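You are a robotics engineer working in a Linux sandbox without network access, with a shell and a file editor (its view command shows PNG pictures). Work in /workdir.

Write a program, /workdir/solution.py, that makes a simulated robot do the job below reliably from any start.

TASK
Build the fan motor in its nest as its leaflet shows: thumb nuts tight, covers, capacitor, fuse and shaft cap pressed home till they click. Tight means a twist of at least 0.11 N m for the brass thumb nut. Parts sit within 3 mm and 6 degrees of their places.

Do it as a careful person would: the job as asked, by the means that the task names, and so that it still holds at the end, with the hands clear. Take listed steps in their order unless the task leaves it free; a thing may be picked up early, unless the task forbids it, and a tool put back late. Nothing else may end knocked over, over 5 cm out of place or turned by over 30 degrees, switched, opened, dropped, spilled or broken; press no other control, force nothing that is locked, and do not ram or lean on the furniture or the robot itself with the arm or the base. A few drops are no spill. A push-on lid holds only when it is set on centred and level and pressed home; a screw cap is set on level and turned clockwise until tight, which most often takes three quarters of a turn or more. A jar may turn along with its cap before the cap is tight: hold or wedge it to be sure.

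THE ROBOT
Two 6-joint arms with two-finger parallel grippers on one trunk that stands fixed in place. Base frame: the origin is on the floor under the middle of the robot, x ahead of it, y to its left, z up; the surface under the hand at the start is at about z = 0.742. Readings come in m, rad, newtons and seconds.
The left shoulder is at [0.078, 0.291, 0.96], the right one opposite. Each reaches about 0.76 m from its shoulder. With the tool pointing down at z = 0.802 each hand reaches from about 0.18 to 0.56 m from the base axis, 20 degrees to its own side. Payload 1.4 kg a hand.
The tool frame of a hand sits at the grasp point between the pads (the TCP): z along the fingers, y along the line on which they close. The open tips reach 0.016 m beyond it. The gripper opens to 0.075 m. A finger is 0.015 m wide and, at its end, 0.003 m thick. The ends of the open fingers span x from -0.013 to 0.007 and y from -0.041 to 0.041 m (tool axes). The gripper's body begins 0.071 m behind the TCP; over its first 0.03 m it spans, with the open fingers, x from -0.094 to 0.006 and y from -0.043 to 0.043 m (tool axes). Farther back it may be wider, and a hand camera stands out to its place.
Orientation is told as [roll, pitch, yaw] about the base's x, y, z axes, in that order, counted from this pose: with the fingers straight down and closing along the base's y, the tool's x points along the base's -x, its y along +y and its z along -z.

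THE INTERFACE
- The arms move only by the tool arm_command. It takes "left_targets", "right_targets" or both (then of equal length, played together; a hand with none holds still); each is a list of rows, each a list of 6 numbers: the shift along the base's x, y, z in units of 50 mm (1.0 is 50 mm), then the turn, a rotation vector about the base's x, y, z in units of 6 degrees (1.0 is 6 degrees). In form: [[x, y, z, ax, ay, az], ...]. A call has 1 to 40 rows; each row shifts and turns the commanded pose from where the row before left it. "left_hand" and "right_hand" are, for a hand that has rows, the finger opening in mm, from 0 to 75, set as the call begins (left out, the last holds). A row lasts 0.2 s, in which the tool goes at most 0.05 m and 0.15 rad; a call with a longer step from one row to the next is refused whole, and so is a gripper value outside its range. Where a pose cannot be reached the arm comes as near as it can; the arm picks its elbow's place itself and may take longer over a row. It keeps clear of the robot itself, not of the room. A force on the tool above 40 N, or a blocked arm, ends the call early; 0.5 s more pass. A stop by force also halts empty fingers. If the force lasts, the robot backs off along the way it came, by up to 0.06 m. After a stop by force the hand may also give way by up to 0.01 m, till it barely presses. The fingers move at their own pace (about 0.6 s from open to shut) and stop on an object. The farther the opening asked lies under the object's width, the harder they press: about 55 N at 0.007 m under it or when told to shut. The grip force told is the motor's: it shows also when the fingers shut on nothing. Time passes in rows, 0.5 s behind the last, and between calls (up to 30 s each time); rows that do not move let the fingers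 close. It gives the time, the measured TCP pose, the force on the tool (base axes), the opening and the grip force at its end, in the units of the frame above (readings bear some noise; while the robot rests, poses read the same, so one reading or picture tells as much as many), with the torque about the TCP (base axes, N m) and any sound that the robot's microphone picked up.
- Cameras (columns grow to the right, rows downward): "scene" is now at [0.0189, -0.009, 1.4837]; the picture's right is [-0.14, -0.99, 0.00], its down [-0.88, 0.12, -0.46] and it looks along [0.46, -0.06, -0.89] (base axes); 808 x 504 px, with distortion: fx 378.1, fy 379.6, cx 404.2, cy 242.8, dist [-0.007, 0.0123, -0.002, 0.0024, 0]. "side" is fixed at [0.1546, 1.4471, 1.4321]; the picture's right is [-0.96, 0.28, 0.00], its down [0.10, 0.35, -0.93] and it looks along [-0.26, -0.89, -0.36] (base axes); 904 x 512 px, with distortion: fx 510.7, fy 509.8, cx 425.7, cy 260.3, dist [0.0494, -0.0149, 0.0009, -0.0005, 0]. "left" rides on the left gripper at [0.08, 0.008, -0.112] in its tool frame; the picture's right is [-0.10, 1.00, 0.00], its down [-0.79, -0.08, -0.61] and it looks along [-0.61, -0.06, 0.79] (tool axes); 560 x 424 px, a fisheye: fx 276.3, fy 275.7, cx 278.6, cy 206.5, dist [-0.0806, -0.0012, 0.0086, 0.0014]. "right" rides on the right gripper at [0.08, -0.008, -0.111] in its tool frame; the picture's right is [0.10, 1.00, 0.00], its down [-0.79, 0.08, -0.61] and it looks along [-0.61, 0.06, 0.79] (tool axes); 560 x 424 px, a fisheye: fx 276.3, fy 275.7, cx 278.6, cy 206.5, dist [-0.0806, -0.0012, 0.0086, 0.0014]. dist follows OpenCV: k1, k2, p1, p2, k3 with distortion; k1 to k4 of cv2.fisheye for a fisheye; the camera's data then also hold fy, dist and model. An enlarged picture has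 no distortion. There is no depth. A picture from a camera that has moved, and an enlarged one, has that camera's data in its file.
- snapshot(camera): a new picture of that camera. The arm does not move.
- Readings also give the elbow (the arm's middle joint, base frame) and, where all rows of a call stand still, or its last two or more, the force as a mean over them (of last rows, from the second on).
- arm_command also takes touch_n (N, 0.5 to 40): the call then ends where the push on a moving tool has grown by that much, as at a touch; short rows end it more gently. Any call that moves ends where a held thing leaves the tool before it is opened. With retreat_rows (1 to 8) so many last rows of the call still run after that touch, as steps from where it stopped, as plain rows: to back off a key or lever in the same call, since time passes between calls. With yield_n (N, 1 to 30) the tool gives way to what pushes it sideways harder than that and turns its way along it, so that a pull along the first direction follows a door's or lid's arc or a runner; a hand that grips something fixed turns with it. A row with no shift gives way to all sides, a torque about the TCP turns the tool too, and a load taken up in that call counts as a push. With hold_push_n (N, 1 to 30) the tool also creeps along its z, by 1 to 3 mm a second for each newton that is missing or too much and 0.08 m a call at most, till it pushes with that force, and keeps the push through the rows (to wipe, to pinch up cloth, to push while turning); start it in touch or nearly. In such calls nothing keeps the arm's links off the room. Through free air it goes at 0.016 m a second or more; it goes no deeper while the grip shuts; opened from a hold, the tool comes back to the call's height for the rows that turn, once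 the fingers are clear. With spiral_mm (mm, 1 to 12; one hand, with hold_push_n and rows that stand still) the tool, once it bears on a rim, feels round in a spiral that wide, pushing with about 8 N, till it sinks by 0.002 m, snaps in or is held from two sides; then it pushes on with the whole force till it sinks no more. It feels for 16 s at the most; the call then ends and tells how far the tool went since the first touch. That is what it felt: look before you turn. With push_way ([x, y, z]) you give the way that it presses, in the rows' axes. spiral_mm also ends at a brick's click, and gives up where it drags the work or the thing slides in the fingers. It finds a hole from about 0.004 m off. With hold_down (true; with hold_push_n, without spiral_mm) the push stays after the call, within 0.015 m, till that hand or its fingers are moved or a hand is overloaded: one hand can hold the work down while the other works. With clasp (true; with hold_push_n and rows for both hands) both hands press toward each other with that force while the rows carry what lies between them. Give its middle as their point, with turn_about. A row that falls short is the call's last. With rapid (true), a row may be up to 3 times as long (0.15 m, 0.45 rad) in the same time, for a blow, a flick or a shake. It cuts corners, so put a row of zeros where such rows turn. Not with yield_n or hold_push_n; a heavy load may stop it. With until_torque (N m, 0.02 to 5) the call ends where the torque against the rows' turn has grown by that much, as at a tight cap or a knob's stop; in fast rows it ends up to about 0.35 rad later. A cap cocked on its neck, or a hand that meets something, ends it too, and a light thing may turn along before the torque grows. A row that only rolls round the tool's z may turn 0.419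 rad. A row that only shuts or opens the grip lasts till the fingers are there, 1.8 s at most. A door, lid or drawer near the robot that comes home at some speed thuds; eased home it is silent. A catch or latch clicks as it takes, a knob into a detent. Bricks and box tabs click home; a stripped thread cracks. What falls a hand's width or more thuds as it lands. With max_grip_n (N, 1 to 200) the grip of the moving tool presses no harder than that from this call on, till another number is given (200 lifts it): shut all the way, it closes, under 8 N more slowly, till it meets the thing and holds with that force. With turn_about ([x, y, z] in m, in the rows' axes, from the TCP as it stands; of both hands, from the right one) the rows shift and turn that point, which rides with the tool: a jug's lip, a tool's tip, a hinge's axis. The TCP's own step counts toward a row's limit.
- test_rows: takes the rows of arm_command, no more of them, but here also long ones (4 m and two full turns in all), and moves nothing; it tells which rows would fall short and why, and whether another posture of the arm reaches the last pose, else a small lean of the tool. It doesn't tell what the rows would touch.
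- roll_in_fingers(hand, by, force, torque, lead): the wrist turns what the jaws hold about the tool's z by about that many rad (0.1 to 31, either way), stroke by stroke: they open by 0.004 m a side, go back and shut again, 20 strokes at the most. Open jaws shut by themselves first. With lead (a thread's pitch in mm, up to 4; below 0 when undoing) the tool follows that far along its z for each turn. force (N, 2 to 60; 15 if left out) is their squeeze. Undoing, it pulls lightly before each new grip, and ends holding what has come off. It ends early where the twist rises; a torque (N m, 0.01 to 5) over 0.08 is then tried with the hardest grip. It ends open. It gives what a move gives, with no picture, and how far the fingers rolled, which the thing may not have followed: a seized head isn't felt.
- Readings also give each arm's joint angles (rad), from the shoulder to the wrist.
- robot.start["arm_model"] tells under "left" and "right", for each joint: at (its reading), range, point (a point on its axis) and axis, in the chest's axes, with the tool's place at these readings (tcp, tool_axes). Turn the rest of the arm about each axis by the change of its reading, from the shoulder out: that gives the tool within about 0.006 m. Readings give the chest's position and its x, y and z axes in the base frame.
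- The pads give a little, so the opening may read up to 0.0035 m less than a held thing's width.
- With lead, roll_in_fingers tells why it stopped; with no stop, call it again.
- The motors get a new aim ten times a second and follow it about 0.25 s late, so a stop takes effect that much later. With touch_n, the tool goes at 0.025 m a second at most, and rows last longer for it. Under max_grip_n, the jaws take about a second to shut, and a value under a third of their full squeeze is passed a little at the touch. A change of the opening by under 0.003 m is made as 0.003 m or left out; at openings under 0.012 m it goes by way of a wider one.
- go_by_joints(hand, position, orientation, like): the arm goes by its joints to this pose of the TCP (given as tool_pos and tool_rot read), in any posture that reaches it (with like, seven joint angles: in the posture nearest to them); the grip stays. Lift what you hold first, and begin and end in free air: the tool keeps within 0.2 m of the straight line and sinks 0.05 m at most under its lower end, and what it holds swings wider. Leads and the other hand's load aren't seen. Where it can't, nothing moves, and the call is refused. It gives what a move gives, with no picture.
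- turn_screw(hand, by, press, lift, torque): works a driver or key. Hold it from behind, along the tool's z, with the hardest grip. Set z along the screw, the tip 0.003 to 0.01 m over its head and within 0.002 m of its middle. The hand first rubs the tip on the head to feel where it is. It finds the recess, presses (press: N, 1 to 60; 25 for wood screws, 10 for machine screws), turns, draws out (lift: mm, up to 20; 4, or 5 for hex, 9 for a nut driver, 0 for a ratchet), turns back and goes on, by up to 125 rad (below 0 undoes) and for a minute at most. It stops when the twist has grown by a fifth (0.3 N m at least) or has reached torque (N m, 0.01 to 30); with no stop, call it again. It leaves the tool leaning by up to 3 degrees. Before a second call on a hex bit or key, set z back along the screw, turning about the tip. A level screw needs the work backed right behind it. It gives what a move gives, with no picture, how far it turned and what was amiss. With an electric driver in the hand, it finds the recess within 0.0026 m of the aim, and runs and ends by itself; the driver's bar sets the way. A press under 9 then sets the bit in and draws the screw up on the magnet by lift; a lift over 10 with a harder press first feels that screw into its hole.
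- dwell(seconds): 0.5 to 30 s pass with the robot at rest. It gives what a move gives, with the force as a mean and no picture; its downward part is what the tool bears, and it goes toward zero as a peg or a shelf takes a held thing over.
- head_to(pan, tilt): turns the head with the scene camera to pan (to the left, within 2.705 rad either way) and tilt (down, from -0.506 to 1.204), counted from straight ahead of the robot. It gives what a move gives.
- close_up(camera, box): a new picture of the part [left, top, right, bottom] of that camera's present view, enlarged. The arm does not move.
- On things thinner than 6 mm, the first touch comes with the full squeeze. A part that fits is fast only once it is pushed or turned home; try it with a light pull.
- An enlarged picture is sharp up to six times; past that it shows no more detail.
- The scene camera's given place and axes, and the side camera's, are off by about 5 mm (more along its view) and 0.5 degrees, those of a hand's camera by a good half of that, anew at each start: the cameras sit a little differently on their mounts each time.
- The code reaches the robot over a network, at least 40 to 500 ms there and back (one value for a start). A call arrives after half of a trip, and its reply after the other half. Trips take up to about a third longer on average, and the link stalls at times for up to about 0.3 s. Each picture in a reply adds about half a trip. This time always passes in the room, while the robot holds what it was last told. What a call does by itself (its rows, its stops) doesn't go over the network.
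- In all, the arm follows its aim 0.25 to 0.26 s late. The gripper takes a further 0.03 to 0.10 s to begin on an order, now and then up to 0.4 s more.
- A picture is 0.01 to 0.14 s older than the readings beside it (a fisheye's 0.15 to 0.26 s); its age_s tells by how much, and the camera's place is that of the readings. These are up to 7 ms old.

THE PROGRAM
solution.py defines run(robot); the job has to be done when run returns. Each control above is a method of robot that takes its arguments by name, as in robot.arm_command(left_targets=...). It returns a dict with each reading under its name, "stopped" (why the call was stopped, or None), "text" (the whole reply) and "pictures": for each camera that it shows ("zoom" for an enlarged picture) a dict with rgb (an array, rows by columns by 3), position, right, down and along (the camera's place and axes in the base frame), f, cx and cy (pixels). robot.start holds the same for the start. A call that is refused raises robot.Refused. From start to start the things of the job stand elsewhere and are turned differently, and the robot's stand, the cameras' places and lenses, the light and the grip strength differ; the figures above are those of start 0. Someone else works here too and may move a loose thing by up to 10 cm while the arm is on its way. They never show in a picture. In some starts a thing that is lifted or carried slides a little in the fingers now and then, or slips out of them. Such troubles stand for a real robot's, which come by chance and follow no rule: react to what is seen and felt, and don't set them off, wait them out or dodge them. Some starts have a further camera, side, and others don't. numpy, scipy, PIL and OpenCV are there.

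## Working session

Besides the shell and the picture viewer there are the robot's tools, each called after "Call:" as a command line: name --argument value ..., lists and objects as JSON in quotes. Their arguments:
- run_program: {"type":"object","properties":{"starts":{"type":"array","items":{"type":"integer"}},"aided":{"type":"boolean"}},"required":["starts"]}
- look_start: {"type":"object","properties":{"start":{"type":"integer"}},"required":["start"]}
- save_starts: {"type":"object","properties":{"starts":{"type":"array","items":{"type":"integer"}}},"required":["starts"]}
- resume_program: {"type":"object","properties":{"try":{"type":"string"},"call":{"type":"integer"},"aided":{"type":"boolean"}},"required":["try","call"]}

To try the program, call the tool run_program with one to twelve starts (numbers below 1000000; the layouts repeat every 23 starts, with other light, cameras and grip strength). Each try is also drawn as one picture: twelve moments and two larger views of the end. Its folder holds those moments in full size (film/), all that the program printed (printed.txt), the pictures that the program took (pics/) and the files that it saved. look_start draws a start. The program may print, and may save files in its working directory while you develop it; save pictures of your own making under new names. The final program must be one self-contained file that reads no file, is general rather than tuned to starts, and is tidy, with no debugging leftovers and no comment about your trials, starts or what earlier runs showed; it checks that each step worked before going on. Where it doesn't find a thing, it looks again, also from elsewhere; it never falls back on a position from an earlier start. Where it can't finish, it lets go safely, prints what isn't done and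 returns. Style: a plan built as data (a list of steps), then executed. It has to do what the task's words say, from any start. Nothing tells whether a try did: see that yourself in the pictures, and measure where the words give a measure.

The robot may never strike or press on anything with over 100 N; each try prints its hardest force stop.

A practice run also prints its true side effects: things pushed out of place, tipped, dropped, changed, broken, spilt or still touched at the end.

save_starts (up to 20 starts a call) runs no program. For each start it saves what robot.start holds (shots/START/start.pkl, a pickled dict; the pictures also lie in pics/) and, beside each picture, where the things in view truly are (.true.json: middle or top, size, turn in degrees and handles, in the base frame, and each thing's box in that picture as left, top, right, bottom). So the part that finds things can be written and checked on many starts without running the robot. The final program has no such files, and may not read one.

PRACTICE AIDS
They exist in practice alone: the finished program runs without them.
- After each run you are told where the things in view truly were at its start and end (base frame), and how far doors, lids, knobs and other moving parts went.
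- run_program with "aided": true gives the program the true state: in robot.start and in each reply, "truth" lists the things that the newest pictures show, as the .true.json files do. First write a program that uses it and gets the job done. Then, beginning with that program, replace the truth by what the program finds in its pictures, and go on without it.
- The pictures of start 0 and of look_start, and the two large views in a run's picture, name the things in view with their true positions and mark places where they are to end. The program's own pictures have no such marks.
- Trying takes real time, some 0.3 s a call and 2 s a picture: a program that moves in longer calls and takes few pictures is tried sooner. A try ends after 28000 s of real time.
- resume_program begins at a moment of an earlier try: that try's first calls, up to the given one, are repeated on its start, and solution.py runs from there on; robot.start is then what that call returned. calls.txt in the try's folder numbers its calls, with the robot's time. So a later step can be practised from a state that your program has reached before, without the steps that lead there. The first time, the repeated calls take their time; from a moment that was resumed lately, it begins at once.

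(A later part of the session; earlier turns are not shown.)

```bash
cd /workdir; cat src/00_head.py src/10_solids.py src/20_models.py
```

```text
"""Builds the fan motor in its nest, step by step as the leaflet shows.

Every thing is a small set of solids whose edges are fitted to enlarged pictures. The head camera
maps the table, the hand cameras guide each grasp and each fit, and every fit also corrects a model
of the arm's own errors. Parts are set by position, pressed by force, and checked by eye.
"""
import contextlib
import functools
import itertools
from dataclasses import dataclass

import cv2
import numpy as np
from scipy.spatial import ConvexHull, cKDTree
from scipy.spatial.transform import Rotation

MM = 1e-3
DEG = np.pi / 180
UP = np.array([0.0, 0.0, 1.0])
DOWN = np.diag([-1.0, 1, -1])
TABLE_Z = 0.742


class Trouble(Exception):
    """A step did not work out."""


@contextlib.contextmanager
def tolerated():
    """Reports a trouble and goes on."""
    try:
        yield
    except Trouble as trouble:
        print("Trouble:", trouble)


# ---------------------------------------------------------------- poses

def unit(v):
    return v / np.maximum(np.linalg.norm(v, axis=-1, keepdims=True), 1e-12)


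def pose(place=(0, 0, 0), turn=None):
    out = np.eye(4)
    out[:3, 3] = place
    if turn is not None:
        out[:3, :3] = turn
    return out


def spin(axis, angle):
    """Rotation matrices about a coordinate axis; the angle may be an array."""
    c, s = np.cos(angle), np.sin(angle)
    i, j = (axis + 1) % 3, (axis + 2) % 3
    out = np.zeros(np.shape(angle) + (3, 3))
    out[..., axis, axis] = 1
    out[..., i, i], out[..., i, j], out[..., j, i], out[..., j, j] = c, -s, s, c
    return out


def turn_of(vector):
    return cv2.Rodrigues(np.asarray(vector, float))[0]


def vector_of(turn):
    return Rotation.from_matrix(turn[..., :3, :3]).as_rotvec()


def inverse(T):
    return np.linalg.inv(T)


def carry(T, points):
    return points @ T[:3, :3].T + T[:3, 3]


def motion(twist, about):
    """The rigid motion that turns by twist[3:] about a point and shifts it by twist[:3]."""
    turn = turn_of(twist[3:])
    return pose(about - turn @ about + twist[:3], turn)


def twist_of(T, about):
    return np.r_[carry(T, about) - about, vector_of(T)]


def moved(T, shift):
    return pose(shift) @ T


def angle_between(a, b):
    return np.arccos(np.clip(unit(a) @ unit(b), -1, 1))


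def turn_onto(a, b):
    """The least rotation that takes direction a to direction b."""
    return turn_of(unit(np.cross(a, b)) * angle_between(a, b))


def heading(direction):
    return np.arctan2(direction[1], direction[0])


def wrap(angle, period=2 * np.pi):
    return (angle + period / 2) % period - period / 2


def spread(shift, turn):
    """A diagonal covariance of a twist from its deviations in mm and degrees."""
    return np.diag(np.r_[np.broadcast_to(shift, 3) * MM, np.broadcast_to(turn, 3) * DEG] ** 2)


# ---------------------------------------------------------------- solids

class Hull:
    """A convex solid round some points (mm). It hides edges and takes up room."""

    def __init__(self, points):
        self.corners = np.asarray(points, float) * MM
        self.planes = np.unique(ConvexHull(self.corners).equations.round(7), axis=0)
        self.bore = None
        self.bound()

    def bound(self):
        self.middle = (self.corners.min(0) + self.corners.max(0)) / 2
        self.radius = np.linalg.norm(self.corners - self.middle, axis=1).max()

    @staticmethod
    def span(planes, eye, rays):
        """Where each ray from the eye enters and leaves the planes, as fractions of the ray."""
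        rate = rays @ planes[:, :3].T
        rate[np.abs(rate) < 1e-12] = 1e-12
        cut = -(planes[:, :3] @ eye + planes[:, 3]) / rate
        return np.where(rate < 0, cut, -9).max(1), np.where(rate > 0, cut, 9).min(1)

    def hides(self, eye, points, slack):
        rays = points - eye
        length = np.linalg.norm(rays, axis=1)
        hidden = np.zeros(len(points), bool)
        near = np.linalg.norm(np.cross(rays, self.middle - eye), axis=1) < self.radius * length
        if near.any():
            enter, leave = self.span(self.planes, eye, rays[near])
            enter, leave = np.maximum(enter, 0), np.minimum(leave, 1)
            inside = np.maximum(leave - enter, 0)
            if self.bore is not None:
                a, b = self.span(self.bore, eye, rays[near])
                inside -= np.maximum(np.minimum(b, leave) - np.maximum(a, enter), 0)
            hidden[near] = inside * length[near] > slack
        return hidden

    def distance(self, points):
        """A lower bound of the signed distance of points from the solid."""
        out = (points @ self.planes[:, :3].T + self.planes[:, 3]).max(-1)
        if self.bore is not None:
            out = np.maximum(out, -(points @ self.bore[:, :3].T + self.bore[:, 3]).max(-1))
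        return out

    def edges(self, eye, step):
        return np.zeros((0, 3)), np.zeros((0, 3))


class Prism(Hull):
    """An upright prism (mm) on a rounded rectangle, or on a circle, with an optional bore.

    `shows` names its usable edges: t(op), b(ottom), s(ides), and T, B for the bore's rims; with o,
    only those on its outline count. `bevel` breaks the outer rims and `mouth` the bore's.
    """

    def __init__(self, half, z, corner=None, bore=0.0, at=(0, 0), bevel=0.0, mouth=0.0, shows="tbsTB"):
        self.half, self.hole = np.broadcast_to(half, 2) * MM, np.broadcast_to(bore, 2) * MM
        self.corner = self.half[0] if corner is None else corner * MM
        self.hole_corner = 0.1 * MM if np.ndim(bore) else bore * MM
        self.z, self.at = np.array(z) * MM, np.array(at) * MM
        self.bevel, self.mouth, self.shows = bevel * MM, mouth * MM, shows
        self.planes = np.r_[self.walls(self.half, self.corner), [[0, 0, 1, -self.z[1]], [0, 0, -1, self.z[0]]]]
        self.bore = self.walls(self.hole, self.hole_corner) if self.hole.any() else None
        ring = self.outline(self.half, self.corner, 4 * MM)[0]
        self.corners = np.r_[ring + UP * self.z[0], ring + UP * self.z[1]]
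        self.bound()

    def walls(self, half, corner):
        count = 24 if corner > 2 * MM else 8
        normal = spin(2, np.arange(count) * 2 * np.pi / count)[:, :, 0]
        return np.c_[normal, -normal[:, :2] @ self.at - np.abs(normal[:, :2]) @ (half - corner) - corner]

    def outline(self, half, corner, step):
        """Points round the outline, about `step` apart, and their outward normals."""
        points, normals = [], []
        centres = (half - corner) * np.array([[1, 1], [-1, 1], [-1, -1], [1, -1]])
        arcs = max(1, round(corner * np.pi / 2 / step))
        for k in range(4):
            normal = spin(2, (k + (np.arange(arcs) + 0.5) / arcs) * np.pi / 2)[:, :2, 0]
            points.append(centres[k] + corner * normal)
            normals.append(normal)
            side = centres[(k + 1) % 4] - centres[k]
            count = round(np.linalg.norm(side) / step)
            normal = np.tile(spin(2, (k + 1) * np.pi / 2)[:2, 0], (count, 1))
            points.append(centres[k] + corner * normal + np.outer(np.arange(count) + 0.5, side) / max(count, 1))
            normals.append(normal)
        points, normals = np.vstack(points) + self.at, np.vstack(normals)
        return np.c_[points, np.zeros(len(points))], np.c_[normals, np.zeros(len(points))]

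    def skin(self):
        """Points all over the solid's faces."""
        step = np.clip(self.half.min() / 3, 3 * MM, 7 * MM)
        heights = np.linspace(*self.z, int(np.ptp(self.z) / step) + 2)
        ring = self.outline(self.half, self.corner, step)[0]
        x, y = (np.linspace(-half, half, int(2 * half / step) + 2) for half in self.half)
        face = np.array([(*(self.at + (a, b)), self.z[1]) for a in x for b in y])
        return np.vstack([face[self.distance(face) < 0.1 * MM], *(ring + UP * z for z in heights)])

    def edges(self, eye, step):
        """Points and tangents of the edges that face the eye."""
        points, tangents = [np.zeros((0, 3))], [np.zeros((0, 3))]
        for letter, z, cap in (("t", self.z[1], 1), ("b", self.z[0], -1)):
            for name, half, corner, side, bevel in ((letter, self.half, self.corner, 1, self.bevel),
                                                    (letter.upper(), self.hole, self.hole_corner, -1, self.mouth)):
                if name not in self.shows or corner <= 0:
                    continue
                ring, normal = self.outline(half, corner, step)
                ring, wall = ring + UP * z, side * normal
                sight = eye - ring
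                flat, steep, slant = cap * sight[:, 2] > 0, (sight * wall).sum(1) > 0, (sight * (wall + cap * UP)).sum(1) > 0
                rims = [(ring - bevel * wall, flat, slant), (ring - bevel * cap * UP, slant, steep)] if bevel else [(ring, flat, steep)]
                for rim, one, other in rims:
                    keep = one ^ other if "o" in self.shows else one | other
                    points.append(rim[keep])
                    tangents.append(np.cross(UP, normal[keep]))
        if "s" in self.shows:
            low, high = self.z + [self.bevel, -self.bevel]
            count = max(1, int((high - low) / step))
            heights = low + (np.arange(count) + 0.5) / count * (high - low)
            for signs in itertools.product((1, -1), repeat=2):
                centre = self.at + (self.half - self.corner) * signs
                away = eye[:2] - centre
                opening = np.arccos(min(1, self.corner / np.linalg.norm(away)))
                for angle in heading(away) + np.array([opening, -opening]):
                    normal = np.array([np.cos(angle), np.sin(angle)])
                    if (normal * signs >= 0).all():
                        points.append(np.c_[np.tile(centre + self.corner * normal, (count, 1)), heights])
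                        tangents.append(np.tile(UP, (count, 1)))
        return np.vstack(points), np.vstack(tangents)


class Wire(Hull):
    """A line of edge (mm) with no body."""

    def __init__(self, points):
        self.corners = np.asarray(points, float) * MM
        self.bound()

    def hides(self, eye, points, slack):
        return np.zeros(len(points), bool)

    def distance(self, points):
        return np.ones(points.shape[:-1])

    def edges(self, eye, step):
        points, tangents = [], []
        for a, b in zip(self.corners, self.corners[1:]):
            count = max(1, round(np.linalg.norm(b - a) / step))
            points.append(a + np.outer(np.arange(count) + 0.5, b - a) / count)
            tangents.append(np.tile(unit(b - a), (count, 1)))
        return np.vstack(points), np.vstack(tangents)



# ---------------------------------------------------------------- the things of the job

STANDING, LYING, UPSIDE_DOWN, ON_EDGE = range(4)
ATTITUDES = np.eye(3), spin(1, np.pi / 2), spin(0, np.pi), spin(0, np.pi / 2)


@dataclass
class Mark:
    """Pairs of close places on a face (mm) that differ in brightness if its sign is 1, and do not if it is -1."""
    pairs: np.ndarray
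    normal: tuple
    sign: int


@dataclass(eq=False)
class Kind:
    """A sort of thing. Its z is up when it is built in, from its foot; sizes are in mm."""
    solids: list
    colours: tuple          # dark and bright end of each of its colours, in balanced light
    holds: tuple = ()       # how far down, as heights over its foot, the fingertips may reach; the best first
    jaws: tuple = (0, 0)    # its width there along x and y
    turns: int = 0          # how many turns about z leave it the same; 0 if it is round
    reversible: bool = False
    stands: bool = True     # whether it is likely to be found standing
    lies: bool = False
    marks: tuple = ()       # what tells its ends apart
    squash: float = 99.0    # how far under its width the fingers are sent
    thumb: tuple = ()       # the opening with which the fingertips press on it, and at what height
    weight: float = 0.0     # N

    def __post_init__(self):
        self.corners = np.vstack([solid.corners for solid in self.solids])
        self.height = self.corners[:, 2].max()
        self.middle = UP * self.height / 2
        self.radius = np.linalg.norm(self.corners - self.middle, axis=1).max()
        self.skin = np.vstack([solid.skin() for solid in self.solids if np.ptp(solid.z) > MM])
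        self.bulk = max(self.solids, key=lambda solid: solid.half.prod())
        self.square = abs(self.height / 2 - self.bulk.half[1]) < 2 * MM
        self.attitudes = [STANDING, LYING] + [UPSIDE_DOWN] * (not self.reversible and not self.marks) + [ON_EDGE] * (self.turns == 2 and not self.square)

    def attitude(self, T):
        """How it rests at a pose, as far as its outline shows."""
        if abs(T[2, 2]) > 0.7 or abs(T[2, 1]) > 0.7 and self.turns == 2 and self.square:
            return UPSIDE_DOWN if T[2, 2] < 0 and UPSIDE_DOWN in self.attitudes else STANDING
        return ON_EDGE if abs(T[2, 1]) > 0.7 and ON_EDGE in self.attitudes else LYING

    def resting(self, place, yaw, attitude):
        """Its pose on the table with its bulk over a place; if it lies, with its top toward `yaw`."""
        turn = spin(2, yaw) @ ATTITUDES[attitude]
        height = -((self.corners - self.bulk.middle) @ turn[2]).min()
        return pose(np.r_[place[:2], TABLE_Z + height] - turn @ self.bulk.middle, turn)


def four(x, y):
    return [(x, y), (-x, y), (-x, -y), (x, -y)]


def label(x, y, z):
    """Marks for a box's two broad faces: large print near the top, and none near the foot."""
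    return tuple(Mark(np.array([[(side * x, across + lag, up) for across in np.linspace(-y, y, 21) for up in np.linspace(*band, 6)]
                                for lag in (-0.6, 0.6)]), (side, 0, 0), sign)
                 for side in (1, -1) for band, sign in ((z, 1), ((2.5, 7), -1)))


def mouth(height):
    """Marks for a cap's ends: the edge of a hole at the foot, and none at the top."""
    ring = spin(2, np.arange(16) * np.pi / 8)[:, :, 0]
    return tuple(Mark(np.array([ring * 3, ring * 5.3]) + UP * z, -sign * UP, sign) for z, sign in ((0, 1), (height, -1)))


def cover(colour):
    return Kind([Prism(21, (0, 20.5), bore=19, bevel=0.4, shows="tbs"),
                 Prism(21, (20.5, 22.5), bore=5.1, bevel=0.4, mouth=0.8, shows="tT"),
                 Prism(11.4, (22, 25), bore=8.7, bevel=0.4, mouth=0.8, shows="tT")],
                (colour,), holds=(10, 14, 17), jaws=(42, 42), thumb=(31, 22.5))


POSTS = four(31.5, 31.5)
MAT = (77, 94, 76)
GREEN = ((48, 59, 47), (92, 112, 91))
BROWN = ((66, 48, 40), (128, 94, 78))
WOOD = ((105, 70, 38), (200, 146, 92))
STEEL = ((115, 110, 102), (215, 210, 204))
PAPER = ((160, 152, 132), (240, 232, 210))
BLACK = ((20, 21, 19), (82, 78, 75))

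NEST = Kind([Prism((92.5, 52.4), (0, 9.6), 0.3), Prism((79.9, 39.8), (9.6, 13), 8, shows="t"),
             Prism(10.6, (12.6, 23.1), bore=8.55, bevel=0.4, mouth=0.8, shows="tsT"),
             Prism((12.4, 22.5), (13, 17), 0.3, bore=(9.5, 19.6), at=(66, 0), shows="tbTBo"),
             Prism((10.45, 14.5), (13, 17), 0.3, bore=(7.55, 11.6), at=(-66, 0), shows="tbTBo"),
             *(Prism(6, (13, 49.85), at=at) for at in POSTS),
             *(Prism(2.32, (49.8, 88), at=at, shows="s") for at in POSTS),
             *(Prism(2.5, (88, 100), at=at, bevel=0.8, shows="tso") for at in POSTS),
             *(Prism(2.8, (12.4, 15.1), at=at, shows="t") for at in four(86.2, 46.2)),
             *(Prism((16.8, 6.4), (9.6, 12.4), 0.3, at=at, shows="") for at in four(75.7, 46.2)),
             *(Prism((6.2, 10.7), (9.6, 12.4), 0.3, at=at, shows="") for at in four(86.3, 29.1))],
            (WOOD, STEEL), turns=1)

KINDS = {
    "stator": Kind([Prism(40, (12, 30), 8.2, bore=23.5), Prism(34.8, (0, 12), bore=26, shows=""),
                    Prism(34.8, (30, 41.5), bore=26, bevel=3, shows="to"),
                    *(Prism(3, (29.9, 30), at=at, shows="t") for at in POSTS)],
                   (((100, 50, 20), (215, 125, 62)), BLACK), holds=(32,), jaws=(69.6, 69.6), turns=4, weight=5.6),
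    "shield": Kind([Prism(40, (15.8, 18.8), 8.2, bore=4.8, shows="tb"),
                    Prism(10.55, (18.4, 28.7), bore=8.55, bevel=0.4, mouth=0.8, shows="tsT"),
                    *(Prism(6, (0, 15.8), at=at, bore=2.9, shows="bs") for at in POSTS),
                    *(Prism(2.85, (18.7, 18.8), at=at, shows="t") for at in POSTS),
                    *(Prism(5.2, (18.7, 18.8), at=at, shows="t") for at in ((29, 0), (0, 29), (-29, 0), (0, -29)))],
                   (STEEL,), holds=(20.3,), jaws=(21.1, 21.1), turns=4, weight=0.7),
    "rotor": Kind([Prism(4, (0, 33.3), bevel=1.2, shows="bs"), Prism(22.5, (33.3, 55.6), bevel=1.55),
                   Prism(4, (54.4, 135), bevel=1.2, shows="ts")],
                  (STEEL,), holds=(68, 90, 112, 14), jaws=(8, 8), lies=True, weight=2.6),
    "blue cover": cover(((25, 42, 62), (88, 118, 168))),
    "black cover": cover(BLACK),
    "felt ring": Kind([Prism(18, (0, 16), bore=11.2, bevel=0.3)], (((115, 106, 82), (228, 210, 168)),),
                      holds=(8, 11), jaws=(36, 36), reversible=True, squash=3.5),
    "capacitor": Kind([Prism((9, 19), (0, 30), 0.9, bevel=0.9)], (BLACK, ((70, 66, 62), (118, 110, 102))), holds=(12,), jaws=(18, 38), turns=2, thumb=(0, 30),
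                      stands=False, lies=True, marks=label(9, 11, (19, 25))),
    "fuse": Kind([Prism((7, 11), (0, 24), 0.6, bevel=0.6)], (((125, 120, 108), (240, 232, 218)),),
                 holds=(9,), jaws=(14, 22), turns=2, thumb=(0, 24), stands=False, lies=True, marks=label(7, 8, (15, 20))),
    "shaft cap": Kind([Prism(7.2, (0, 21.5), bevel=0.5, shows="tbso")], (((112, 88, 14), (232, 190, 54)),),
                      holds=(6,), jaws=(14.4, 14.4), thumb=(0, 21.5), stands=False, lies=True, marks=mouth(21.5)),
    "spacer": Kind([Prism(8, (0, 12), bore=4.5, bevel=0.4, mouth=0.8, shows="tbsT")], (((55, 16, 12), (175, 76, 65)),),
                   holds=(3.5,), jaws=(16, 16), reversible=True),
    "nut": Kind([Prism(8.7, (3.7, 14), bore=2.9, mouth=0.8, shows="tbT"), Prism(8.97, (4.5, 13.2), bore=8, shows="s"),
                 Prism(6.4, (0, 3.7), bore=2.9, shows="bs")],
                (((52, 43, 12), (235, 200, 95)),), holds=(4,), jaws=(18, 18)),
    "bush": Kind([Prism(8, (0, 20), bore=4.5, bevel=0.4, mouth=0.8, shows="tbsT")], (((42, 27, 8), (215, 158, 90)),),
                 holds=(12,), jaws=(16, 16), thumb=(10, 20), reversible=True),
    "stand": Kind([Prism(33.4, (0, 7.8), bevel=0.5), Prism(26.1, (7.8, 44.8), bore=4.8, bevel=0.5, shows="tsT")],
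                  (WOOD,), holds=(28, 35), jaws=(52.2, 52.2), turns=1, weight=0.7),
}

LEAFLET = Hull([(x, y, z) for x in (-215, 215) for y, z in ((0, 0), (160, 260), (165, 0))])
LEAFLET_FACE = np.array([(x, 0.615 * z, z) for x in np.arange(-0.215, 0.22, 0.012) for z in np.arange(0, 0.265, 0.012)])
SHELF = Hull(list(itertools.product((-110, 168), (-435, 435), (800, 863))))
SHELF_EDGE = np.array([(x, y, z) for y in np.arange(-0.435, 0.44, 0.015) for x, z in (
    *((0.168, z) for z in np.linspace(0.8, 0.863, 5)), *((x, 0.863) for x in np.arange(0.033, 0.16, 0.015)))])

FINGER = [(6.5, 0, 16), (-5.5, 0, 16), (6.5, 3, 16), (-5.5, 3, 16), (-19, 0, 0), (-19, 7, 0), (7, 7, 0), (7, 0, -70),
          (7, 29, -70), (7, 27, -48), (-64, 0, -42), (-64, 26, -42), (-90, 0, -65), (-90, 29, -65)]
FINGERTIPS = np.array([(6.5, 0, 16), (-5.5, 0, 16)]) * MM
PAD = np.array([-1, 0, 10]) * MM
SIGHT = np.array([-0.55, 0, 0.83])
OPEN_FINGERS = [Wire([(x, side * (37.5 + y), z) for x, y, z in line]) for side in (1, -1) for line in (
    [(6.3, 0, 15.6), (-4.5, 0, 15.5), (-12.2, 0, 7.5), (-18.9, 0, -0.6), (-31.8, 0, -20.7), (-45, 0, -40.8)],
    [(7.8, 1.8, 13.6), (7.8, 3, 7.6), (7.9, 4.2, -0.4)])]
HAND_BODY = [Hull(list(itertools.product(*box))) for box in (
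    ((-95, 8), (-46, 46), (-64, -102)), ((-80, -8), (-36, 36), (-100, -270)),
    ((0, 80), (-14, 14), (-117, -131)))]
HAND_BODY.append(Hull(np.array(list(itertools.product((-12, 12), (-20, 20), (-12, 12)))) @ spin(1, 38 * DEG) + (87, 0, -121.5)))


@functools.lru_cache(None)
def fingers(opening_mm):
    return [Hull([(x, side * (y + opening_mm / 2), z) for x, y, z in FINGER]) for side in (1, -1)]


def gripper(opening):
    return fingers(round(opening / MM)) + HAND_BODY
```

```bash
cd /workdir; cat src/30_vision.py src/35_survey.py
```

```text
# ---------------------------------------------------------------- fitting solids to a picture

def camera_of(picture):
    axes = np.array([picture["right"], picture["down"], picture["along"]]).T
    return pose(picture["position"], Rotation.from_matrix(axes).as_matrix())


class View:
    """An enlarged picture, the pose of its camera, and the doubt where the table is in it. Bodies are pairs of solids and a pose."""

    TONES = np.array([[0.33, 0.34, 0.33], [0.9, -0.9, 0.0], [0.35, 0.35, -0.7]], np.float32)
    RIM = 48

    def __init__(self, picture, camera, doubt=spread(0, 0)):
        self.rgb, self.f = picture["rgb"], picture["f"]
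        self.centre = np.array([picture["cx"], picture["cy"]])
        self.size = np.array(self.rgb.shape[1::-1])
        self.camera, self.doubt = camera, doubt
        exposure = np.float32(np.clip(95 / (np.median(self.rgb[::4, ::4].mean(-1)) + 1), 0.9, 2))
        self.tones = cv2.GaussianBlur(self.rgb * exposure, (0, 0), 1.0) @ self.TONES.T
        self.responses = {}

    @property
    def eye(self):
        return self.camera[:3, 3]

    def depth(self, points):
        return (points - self.eye) @ self.camera[:3, 2]

    def project(self, points):
        local = (points - self.eye) @ self.camera[:3, :3]
        return self.centre + self.f * local[..., :2] / np.maximum(local[..., 2:], 1e-3)

    def holds(self, pixels, margin=0):
        return ((pixels > margin) & (pixels < self.size - 1 - margin)).all(-1)

    def onto_level(self, pixels, z):
        rays = np.concatenate([(pixels - self.centre) / self.f, np.ones_like(pixels[..., :1])], -1)
        rays = rays @ self.camera[:3, :3].T
        return self.eye + rays * (z - self.eye[2]) / rays[..., 2:]

    @staticmethod
    def sample(image, pixels):
        grid = pixels.astype(np.float32).reshape(len(pixels), -1, 2)
        out = cv2.remap(image, grid, None, cv2.INTER_LINEAR, borderMode=cv2.BORDER_REPLICATE)
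        return out.reshape(pixels.shape[:-1] + image.shape[2:])

    def visible(self, points, bodies, slack=0.9 * MM):
        seen = self.holds(self.project(points), 4)
        for solids, T in bodies:
            back = inverse(T)
            eye, local = carry(back, self.eye), carry(back, points)
            for solid in solids:
                seen[seen] = ~solid.hides(eye, local[seen], slack)
        return seen

    def silhouette(self, bodies):
        mask = np.zeros(self.rgb.shape[:2], np.uint8)
        for solids, T in bodies:
            for solid in solids:
                corners = carry(T, solid.corners)
                corners = corners[self.depth(corners) > 0.01]
                if len(corners) > 2:
                    cv2.fillConvexPoly(mask, cv2.convexHull(self.project(corners).round().astype(np.int32)), 1)
        return mask

    def marked(self, kind, T):
        """How well the picture bears out the kind's marks, if it has this pose."""
        score = 0.0
        for mark in kind.marks:
            pairs = carry(T, mark.pairs * MM)
            if T[:3, :3] @ mark.normal @ unit(self.eye - pairs[0, 0]) > 0.15:
                a, b = self.sample(self.tones, self.project(pairs))[..., 0]
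                score += mark.sign * np.log((np.percentile(np.abs(a - b) / (np.maximum(a, b) + 20), 82) + 0.01) / 0.27)
        return score

    def right_way_round(self, kind, T, margin=0.0):
        """Of the ways in which a marked thing could rest within the same outline, the one that its marks show."""
        ways = 4 if kind.square else 2
        turned = [T, *(T @ motion(np.r_[0, 0, 0, 2 * np.pi * k / ways, 0, 0], kind.middle) for k in range(1, ways))]
        return max(turned, key=lambda one: self.marked(kind, one) + margin * (one is T))

    def edges(self, bodies, others=(), gap=7):
        """Points and tangents of the visible edges of the bodies, some `gap` pixels apart."""
        points, tangents = [np.zeros((0, 3))], [np.zeros((0, 3))]
        for solids, T in bodies:
            eye = carry(inverse(T), self.eye)
            for solid in solids:
                step = gap * max(np.linalg.norm(solid.middle - eye), 0.05) / self.f
                p, t = solid.edges(eye, min(step, max(4 * MM, solid.radius / 4)))
                points.append(carry(T, p))
                tangents.append(t @ T[:3, :3].T)
        points, tangents = np.vstack(points), np.vstack(tangents)
        seen = self.visible(points, [*bodies, *others])
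        return points[seen], tangents[seen]

    def normals(self, points, tangents):
        pixels = self.project(points)
        along = unit(self.project(points + 1e-4 * tangents) - pixels)
        return pixels, along @ np.array([[0, 1], [-1, 0]])

    def crossings(self, pixels, normals, reach):
        """Offsets and weights of the picture's edges along each normal."""
        steps = np.arange(-reach - 2, reach + 3)
        along = normals @ np.array([[0, -1], [1, 0]])
        grid = (pixels[:, None, None] + steps[None, :, None, None] * normals[:, None, None]
                + np.array([-2.5, 0, 2.5])[None, None, :, None] * along[:, None, None])
        strip = self.sample(self.tones, grid)
        profile = strip.mean(2)
        slope = np.linalg.norm(profile[:, 2:] - profile[:, :-2], axis=-1) / 2
        sideways = np.linalg.norm(strip[:, 2:-2, 2] - strip[:, 2:-2, 0], axis=-1) / 5
        left, mid, right = slope[:, :-2], slope[:, 1:-1], slope[:, 2:]
        peak = (mid > left) & (mid >= right)
        offsets = steps[2:-2] + np.where(peak, (right - left) / np.maximum(2 * (2 * mid - left - right), 1e-6), 0)
        weights = peak * mid ** 2 / (mid ** 2 + 3.0 ** 2 + (3 * sideways) ** 2) * (mid / (mid + 6)) ** 0.5
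        return offsets, weights

    def response(self, shrink):
        """Edge strength in eight directions on a picture shrunk by a whole factor."""
        if shrink not in self.responses:
            w, h = self.size // shrink
            small = cv2.resize(self.tones[:h * shrink, :w * shrink], (w, h), interpolation=cv2.INTER_AREA)
            dx, dy = (cv2.Sobel(small, cv2.CV_32F, k, 1 - k) / 8 for k in (1, 0))
            xx, xy, yy = (dx * dx).sum(-1), (dx * dy).sum(-1), (dy * dy).sum(-1)
            c, s = np.cos(np.arange(8) * np.pi / 8), np.sin(np.arange(8) * np.pi / 8)
            maps = [(a * a * xx + 2 * a * b * xy + b * b * yy) / (xx + yy + 16) for a, b in zip(c, s)]
            maps = [(m ** 3).astype(np.float32) for m in maps]
            self.responses[shrink] = [np.pad(m - 0.7 * cv2.blur(m, (9, 9)), self.RIM) for m in maps]
        return self.responses[shrink]

    def shifts(self, bodies, others, about, prior, reach, count=3):
        """The best few twists, pure shifts within reach, that lay the edges on the picture's; with scores."""
        points, tangents = self.edges(bodies, others, 8)
        if len(points) < 8:
            return [(0.0, np.zeros(6))]
        scale = np.median(self.depth(points)) / self.f
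        shrink = int(np.clip(round(reach / scale / 16), 1, 5))
        r = min(int(reach / scale / shrink) + 1, self.RIM - 1)
        pixels, normals = self.normals(points, tangents)
        maps = self.response(shrink)
        bins = np.round(heading(normals.T) / (np.pi / 8)).astype(int) % 8
        score = np.zeros((2 * r + 1, 2 * r + 1), np.float32)
        for (u, v), b in zip(((pixels + 0.5) / shrink).astype(int) + self.RIM - r, bins):
            score += maps[b][v:v + 2 * r + 1, u:u + 2 * r + 1]
        rows, cols = np.nonzero(score == cv2.dilate(score, np.ones((5, 5))))
        order = np.argsort(-score[rows, cols])[:count]
        ray = (about - self.eye) / self.depth(about)
        across = self.camera[:3, :2] - np.outer(self.camera[:3, 2], ray @ self.camera[:3, :2])
        blend = prior[:3, :3] @ across @ np.linalg.inv(across.T @ prior[:3, :3] @ across) * scale * shrink
        return [(score[v, u] / len(points) ** 0.7, np.r_[blend @ [u - r, v - r], 0, 0, 0])
                for v, u in zip(rows[order], cols[order]) if score[v, u] >= min(0.6 * score.max(), score.max())]

    def settle(self, bodies, others, about, prior, twist, widths):
        """Draws the bodies' edges onto the picture's, from a twist, with ever narrower windows."""
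        information = np.linalg.inv(prior)
        for width in widths:
            start = motion(twist, about)
            points, tangents = self.edges([(s, start @ T) for s, T in bodies], others)
            if len(points) < 8:
                return Fit(np.eye(4), about, np.zeros((6, 6)), 0.0, 0)
            pixels, normals = self.normals(points, tangents)
            offsets, weights = self.crossings(pixels, normals, int(3 * width) + 2)
            local = (points - self.eye) @ self.camera[:3, :3]
            pull = np.c_[normals, -(normals * local[:, :2]).sum(1) / local[:, 2]] * self.f / local[:, 2:]
            pull = pull @ self.camera[:3, :3].T
            rates = np.c_[pull, np.cross(points - about - twist[:3], pull)]
            step = np.zeros(6)
            for _ in range(5):
                match = weights * np.exp(-0.5 * ((offsets - (rates @ step)[:, None]) / width) ** 2)
                total = match.sum(1)
                trust = total / (total + 0.15) * min(1, 60 / len(points)) ** 0.5 / max(width, 1) ** 2
                aim = (match * offsets).sum(1) / np.maximum(total, 1e-9)
                gain = rates.T @ (rates * trust[:, None])
                step = np.linalg.solve(gain + information, rates.T @ (trust * aim) - information @ twist)
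            twist = twist_of(motion(step, about + twist[:3]) @ start, about)
        return Fit(motion(twist, about), about, gain, float(np.minimum(total / 0.5, 1).mean()), len(points))

    def fit(self, bodies, others, about, prior, search=0.0):
        """The rigid motion, with covariance `prior` about a point, that fits the bodies to the picture."""
        starts = [np.zeros(6)]
        if search:
            ray, scored = unit(about - self.eye), []
            for way in (np.r_[ray, 0, 0, 0], np.r_[0, 0, 0, ray]):
                step = 1.3 * prior @ way / np.sqrt(way @ prior @ way)
                starts += [step, -step]
            for start in starts:
                tried = [(solids, motion(start, about) @ T) for solids, T in bodies]
                scored += [(score, start + shift)
                           for score, shift in self.shifts(tried, others, about + start[:3], prior, search, 2)]
            starts = [start for _, start in sorted(scored, key=lambda one: -one[0])[:3]]
        fits = [self.settle(bodies, others, about, prior, start, (6, 4, 2.5, 1.6, 1.1)) for start in starts]
        return max(fits, key=lambda fit: fit.support * fit.count ** 0.3)

    def resting_fits(self, kind, pixel, others, attitudes, reach):
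        """The support and the pose of some good fits of a kind on the table near a pixel, at any turn."""
        fits = []
        for attitude in attitudes:
            place = self.onto_level(pixel, carry(kind.resting((0, 0), 0, attitude), kind.bulk.middle)[2])
            level = attitude in (LYING, ON_EDGE)
            prior = self.doubt + (spread((10, 10, 2), 9) if level and kind.height > 0.1 else spread((10, 10, 0.3), (0.2, 0.2, 8)))
            period = 2 * np.pi / (max(kind.turns, 1) if not level else 1 if len(kind.solids) > 1 else 2)
            step, tries = np.clip(0.005 / kind.radius, 5 * DEG, 15 * DEG), []
            for yaw in np.arange(0, period, step) if level or kind.turns else [0.0]:
                T = kind.resting(place, yaw, attitude)
                score, twist = self.shifts([(kind.solids, T)], others, place, prior, reach, 1)[0]
                tries.append((score, moved(T, twist[:3])))
            for _, T in sorted(tries, key=lambda one: -one[0])[:3]:
                fit = self.fit([(kind.solids, T)], others, carry(T, kind.bulk.middle), prior)
                fits.append((fit.support, fit.motion @ T))
        return fits


@dataclass
class Fit:
    motion: np.ndarray
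    about: np.ndarray
    gain: np.ndarray
    support: float
    count: int



# ---------------------------------------------------------------- finding things

def stitch(pictures):
    """One picture from enlarged parts of the same view, exposed like the darkest; and what is white in each part."""
    f = pictures[0]["f"]
    centres = [np.array([p["cx"], p["cy"]]) * f / p["f"] for p in pictures]
    centre = np.max(centres, 0)
    size = np.max([centre - c + np.array(p["rgb"].shape[1::-1]) * f / p["f"] for p, c in zip(pictures, centres)], 0)
    layers = [cv2.warpAffine(p["rgb"], np.c_[np.eye(2) * f / p["f"], centre - c], (int(size[0]) - 1, int(size[1]) - 1))
              for p, c in zip(pictures, centres)]
    covered = [cv2.erode(np.uint8(layer.max(-1) > 0), np.ones((3, 3))) > 0 for layer in layers]
    links, ratios = [np.ones(len(layers))], [0.0]
    for i, j in itertools.combinations(range(len(layers)), 2):
        a, b = (layer[covered[i] & covered[j]].ravel() for layer in (layers[i], layers[j]))
        fair = (np.minimum(a, b) > 30) & (np.maximum(a, b) < 230)
        if fair.sum() > 1000:
            links.append(np.eye(len(layers))[i] - np.eye(len(layers))[j])
            ratios.append(np.log(a[fair].mean() / b[fair].mean()))
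    exposures = np.linalg.lstsq(np.array(links), ratios, rcond=None)[0]
    shares, rgb = np.exp(exposures.min() - exposures), np.zeros_like(layers[0])
    for k in np.argsort(shares):
        rgb[covered[k]] = layers[k][covered[k]] * shares[k]
    return dict(pictures[0], rgb=rgb, cx=centre[0], cy=centre[1]), 255 * shares


def white_balance(rgb):
    """The gains that give the green work mat its plain colour."""
    pixels = rgb[::3, ::3].reshape(-1, 3).astype(np.float32)
    green = pixels[(pixels[:, 1] > 1.1 * pixels[:, 0]) & (pixels[:, 1] > 1.1 * pixels[:, 2]) & (pixels[:, 1] > 40)]
    return np.float32(MAT) / np.median(green, 0) if len(green) > 200 else np.ones(3, np.float32)


def shades(rgb):
    """Two measures of hue and a weak one of brightness."""
    log = np.log(np.float32(rgb) + 8)
    return np.stack([log[..., 0] - log[..., 1], log[..., 2] - log[..., 1], log[..., 1] * 0.5], -1)


@dataclass(eq=False)
class Sighting:
    kind: Kind
    pose: np.ndarray
    score: float

    @property
    def middle(self):
        return carry(self.pose, self.kind.bulk.middle)

    def meets(self, other):
        """Whether the other's middle lies within this one's bulk, as seen from above."""
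        local = carry(inverse(self.pose), np.r_[other.middle[:2], self.middle[2]])
        return (self.kind.bulk.planes @ np.r_[local, 1]).max() < 5 * MM


def best_of(sightings, wanted):
    """Sightings for a list of kinds, the surest first; no two take up the same room."""
    found, wanted = [], list(wanted)
    for one in sorted(sightings, key=lambda one: -one.score):
        apart = not any(one.meets(other) or other.meets(one) for other in found)
        if one.score > 0.15 and one.kind in wanted and apart:
            found.append(one)
            wanted.remove(one.kind)
    return found


class Survey:
    """A view laid out flat on the table, and the search for things in it."""

    CELL = 2 * MM

    def __init__(self, view, whites=(255,)):
        gains = white_balance(view.rgb)
        self.view, self.whites = view, np.outer(np.unique(np.round(whites, -1)), gains)
        self.shade = shades(cv2.GaussianBlur(view.rgb, (0, 0), 0.8) * gains)
        x, y = np.meshgrid(np.arange(0.1, 0.95, self.CELL), np.arange(-0.8, 0.8, self.CELL), indexing="ij")
        self.cells = np.stack([x, y, np.full_like(x, TABLE_Z)], -1)
        self.pixels = view.project(self.cells)
        self.seen = view.holds(self.pixels, 2) & (view.depth(self.cells) > 0.02)
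        self.flat = self.flatten(self.shade)
        self.mat = self.likeness(self.flat, GREEN, BROWN) * self.seen

    def likeness(self, shade, *colours):
        """How well, from 0 to 1, each shade lies in the range of one of the colours, overexposed or not."""
        best, glaring = 0, [np.minimum(np.outer((0.8, 1.05), bright), white)
                            for _, bright in colours for white in self.whites if (bright > white).any()]
        for colour in (*colours, *glaring):
            dark, bright = shades(colour)
            along = np.clip((shade[..., 2:] - dark[2]) / max(bright[2] - dark[2], 1e-3), 0, 1)
            width = 0.06 + 0.1 * np.linalg.norm(dark[:2])
            best = np.maximum(best, np.exp(-0.5 * ((shade - dark - along * (bright - dark)) ** 2).sum(-1) / width ** 2))
        return best

    def flatten(self, image):
        return self.view.sample(image, self.pixels)

    def blur(self, image, width):
        size = (2 * round(width / self.CELL) + 1,) * 2
        return cv2.blur(cv2.blur(cv2.blur(np.float32(image), size), size), size).clip(0)

    def blobs(self, masks, radius, count, alone=True):
        """The pixels where some masks of the flat map gather most, at a size and with the mat round them."""
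        score = np.prod([self.blur(mask, radius * 0.9) for mask in masks], 0) ** (1 / len(masks))
        if alone:
            around = self.blur(np.minimum(self.mat * 2, 1), radius * 0.6 + 0.02)
            score = (score - 0.5 * self.blur(np.max(masks, 0), radius * 2) / len(masks) ** 2) * around ** 2
        size = 2 * int(radius / self.CELL) + 1
        rows, cols = np.nonzero((score == cv2.dilate(score, np.ones((size, size)))) & (score > 0.005))
        order = np.argsort(-score[rows, cols])[:count]
        return list(self.pixels[rows[order], cols[order]])

    def plausible(self, kind, T, others):
        """How much the picture has the kind's colours inside its outline, and the mat round it."""
        inside, covered = self.view.silhouette([(kind.solids, T)]), self.view.silhouette(others)
        u, v, w, h = cv2.boundingRect(inside)
        box = np.s_[max(v - 12, 0):v + h + 12, max(u - 12, 0):u + w + 12]
        shade, inside, free = self.shade[box], inside[box], covered[box] == 0
        rim = (cv2.dilate(inside, np.ones((15, 15))) > cv2.dilate(inside, np.ones((5, 5)))) & free
        inside = (inside > 0) & free
        if inside.sum() < 30 or rim.sum() < 30:
            return 0.0
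        own, mat = self.likeness(shade, *kind.colours), self.likeness(shade, GREEN, BROWN)
        return min(1, own[inside].mean() / 0.55) * min(1, mat[rim].mean() / 0.35) * (1 - 0.6 * own[rim].mean())

    def examine(self, kind, pixel, others, attitudes, leniency=0.0):
        """The best fit of the kind near a pixel, standing or lying and at any turn."""
        view, sightings = self.view, []
        for support, T in view.resting_fits(kind, pixel, others, attitudes, 0.007 + 0.6 * kind.bulk.half.min()):
            colour = leniency + (1 - leniency) * self.plausible(kind, T, others)
            usual = kind.lies if T[2, 2] < 0.7 else kind.stands
            sightings.append(Sighting(kind, T, support ** 2 * colour * (1 if usual else 0.6)))
        best = max(sightings, key=lambda one: one.score)
        if kind.marks and best.score > 0.1:
            T = view.right_way_round(kind, best.pose)
            best.pose = view.fit([(kind.solids, T)], others, best.middle, spread((3, 3, 0.3), (0.2, 0.2, 4))).motion @ T
        return best

    def leaflet(self, nest):
        """The pose of the leaflet behind the nest: its foot runs along x, and it leans toward y."""
        paper = self.blur(self.likeness(self.flat, PAPER) * self.seen, 3 * MM)
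        facing = spin(2, 0 if nest[0, 1] > 0 else np.pi)

        def step(T, along):
            cells = [(carry(T, np.c_[along, np.full((len(along), 2), (y, 0))]) - self.cells[0, 0]) / self.CELL
                     for y in (8 * MM, -8 * MM)]
            behind, before = (self.view.sample(paper, c[:, 1::-1]) for c in cells)
            return behind - before

        feet = (nest @ pose(turn=facing) @ pose((0, back, 0), spin(2, turn * DEG))
                for back in np.arange(0.07, 0.35, 0.004) for turn in range(-15, 16, 2))
        foot = max(feet, key=lambda T: step(T, np.linspace(-0.12, 0.2, 30)).sum())
        along = np.arange(-0.45, 0.45, 0.005)
        return foot @ pose((along[np.argmax(np.convolve(step(foot, along), np.ones(85), "same"))], 0, 0))

    def find(self, wanted, others, area, doubts=(), thorough=False):
        """Sightings for a list of kinds.

        Doubts are pairs of a kind and a place where it was sought in vain. A thorough search tries whatever
        is not mat, in any attitude, and goes less by colour.
        """
        area = area & self.seen & (self.flatten(self.view.silhouette(others)) == 0)
        sightings = []
        for kind in dict.fromkeys(wanted):
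            radius, count = kind.bulk.half.mean(), wanted.count(kind) + 4
            pixels = self.blobs([self.likeness(self.flat, colour) * area for colour in kind.colours], radius, count, kind is not NEST)
            if thorough:
                odd = self.blobs([np.maximum(1 - 2 * self.mat, 0) * area], radius, count + 3)
                sightings += [self.examine(kind, pixel, others, (STANDING, LYING), 0.35) for pixel in pixels + odd]
            else:
                attitudes = [STANDING] * kind.stands + [LYING] * kind.lies
                sightings += [self.examine(kind, pixel, others, attitudes) for pixel in pixels]
        for one, (kind, place) in itertools.product(sightings, doubts):
            one.score *= 0.4 if one.kind is kind and np.linalg.norm(one.middle - place) < 15 * MM else 1
        found = best_of(sightings, wanted)
        for one in sightings:
            larger = [(other.kind.solids, other.pose) for other in found if other.kind.radius > 2 * one.kind.radius]
            one.score *= 1 if self.view.visible(one.middle[None], larger)[0] else 0.3
        return best_of(sightings, wanted)
```

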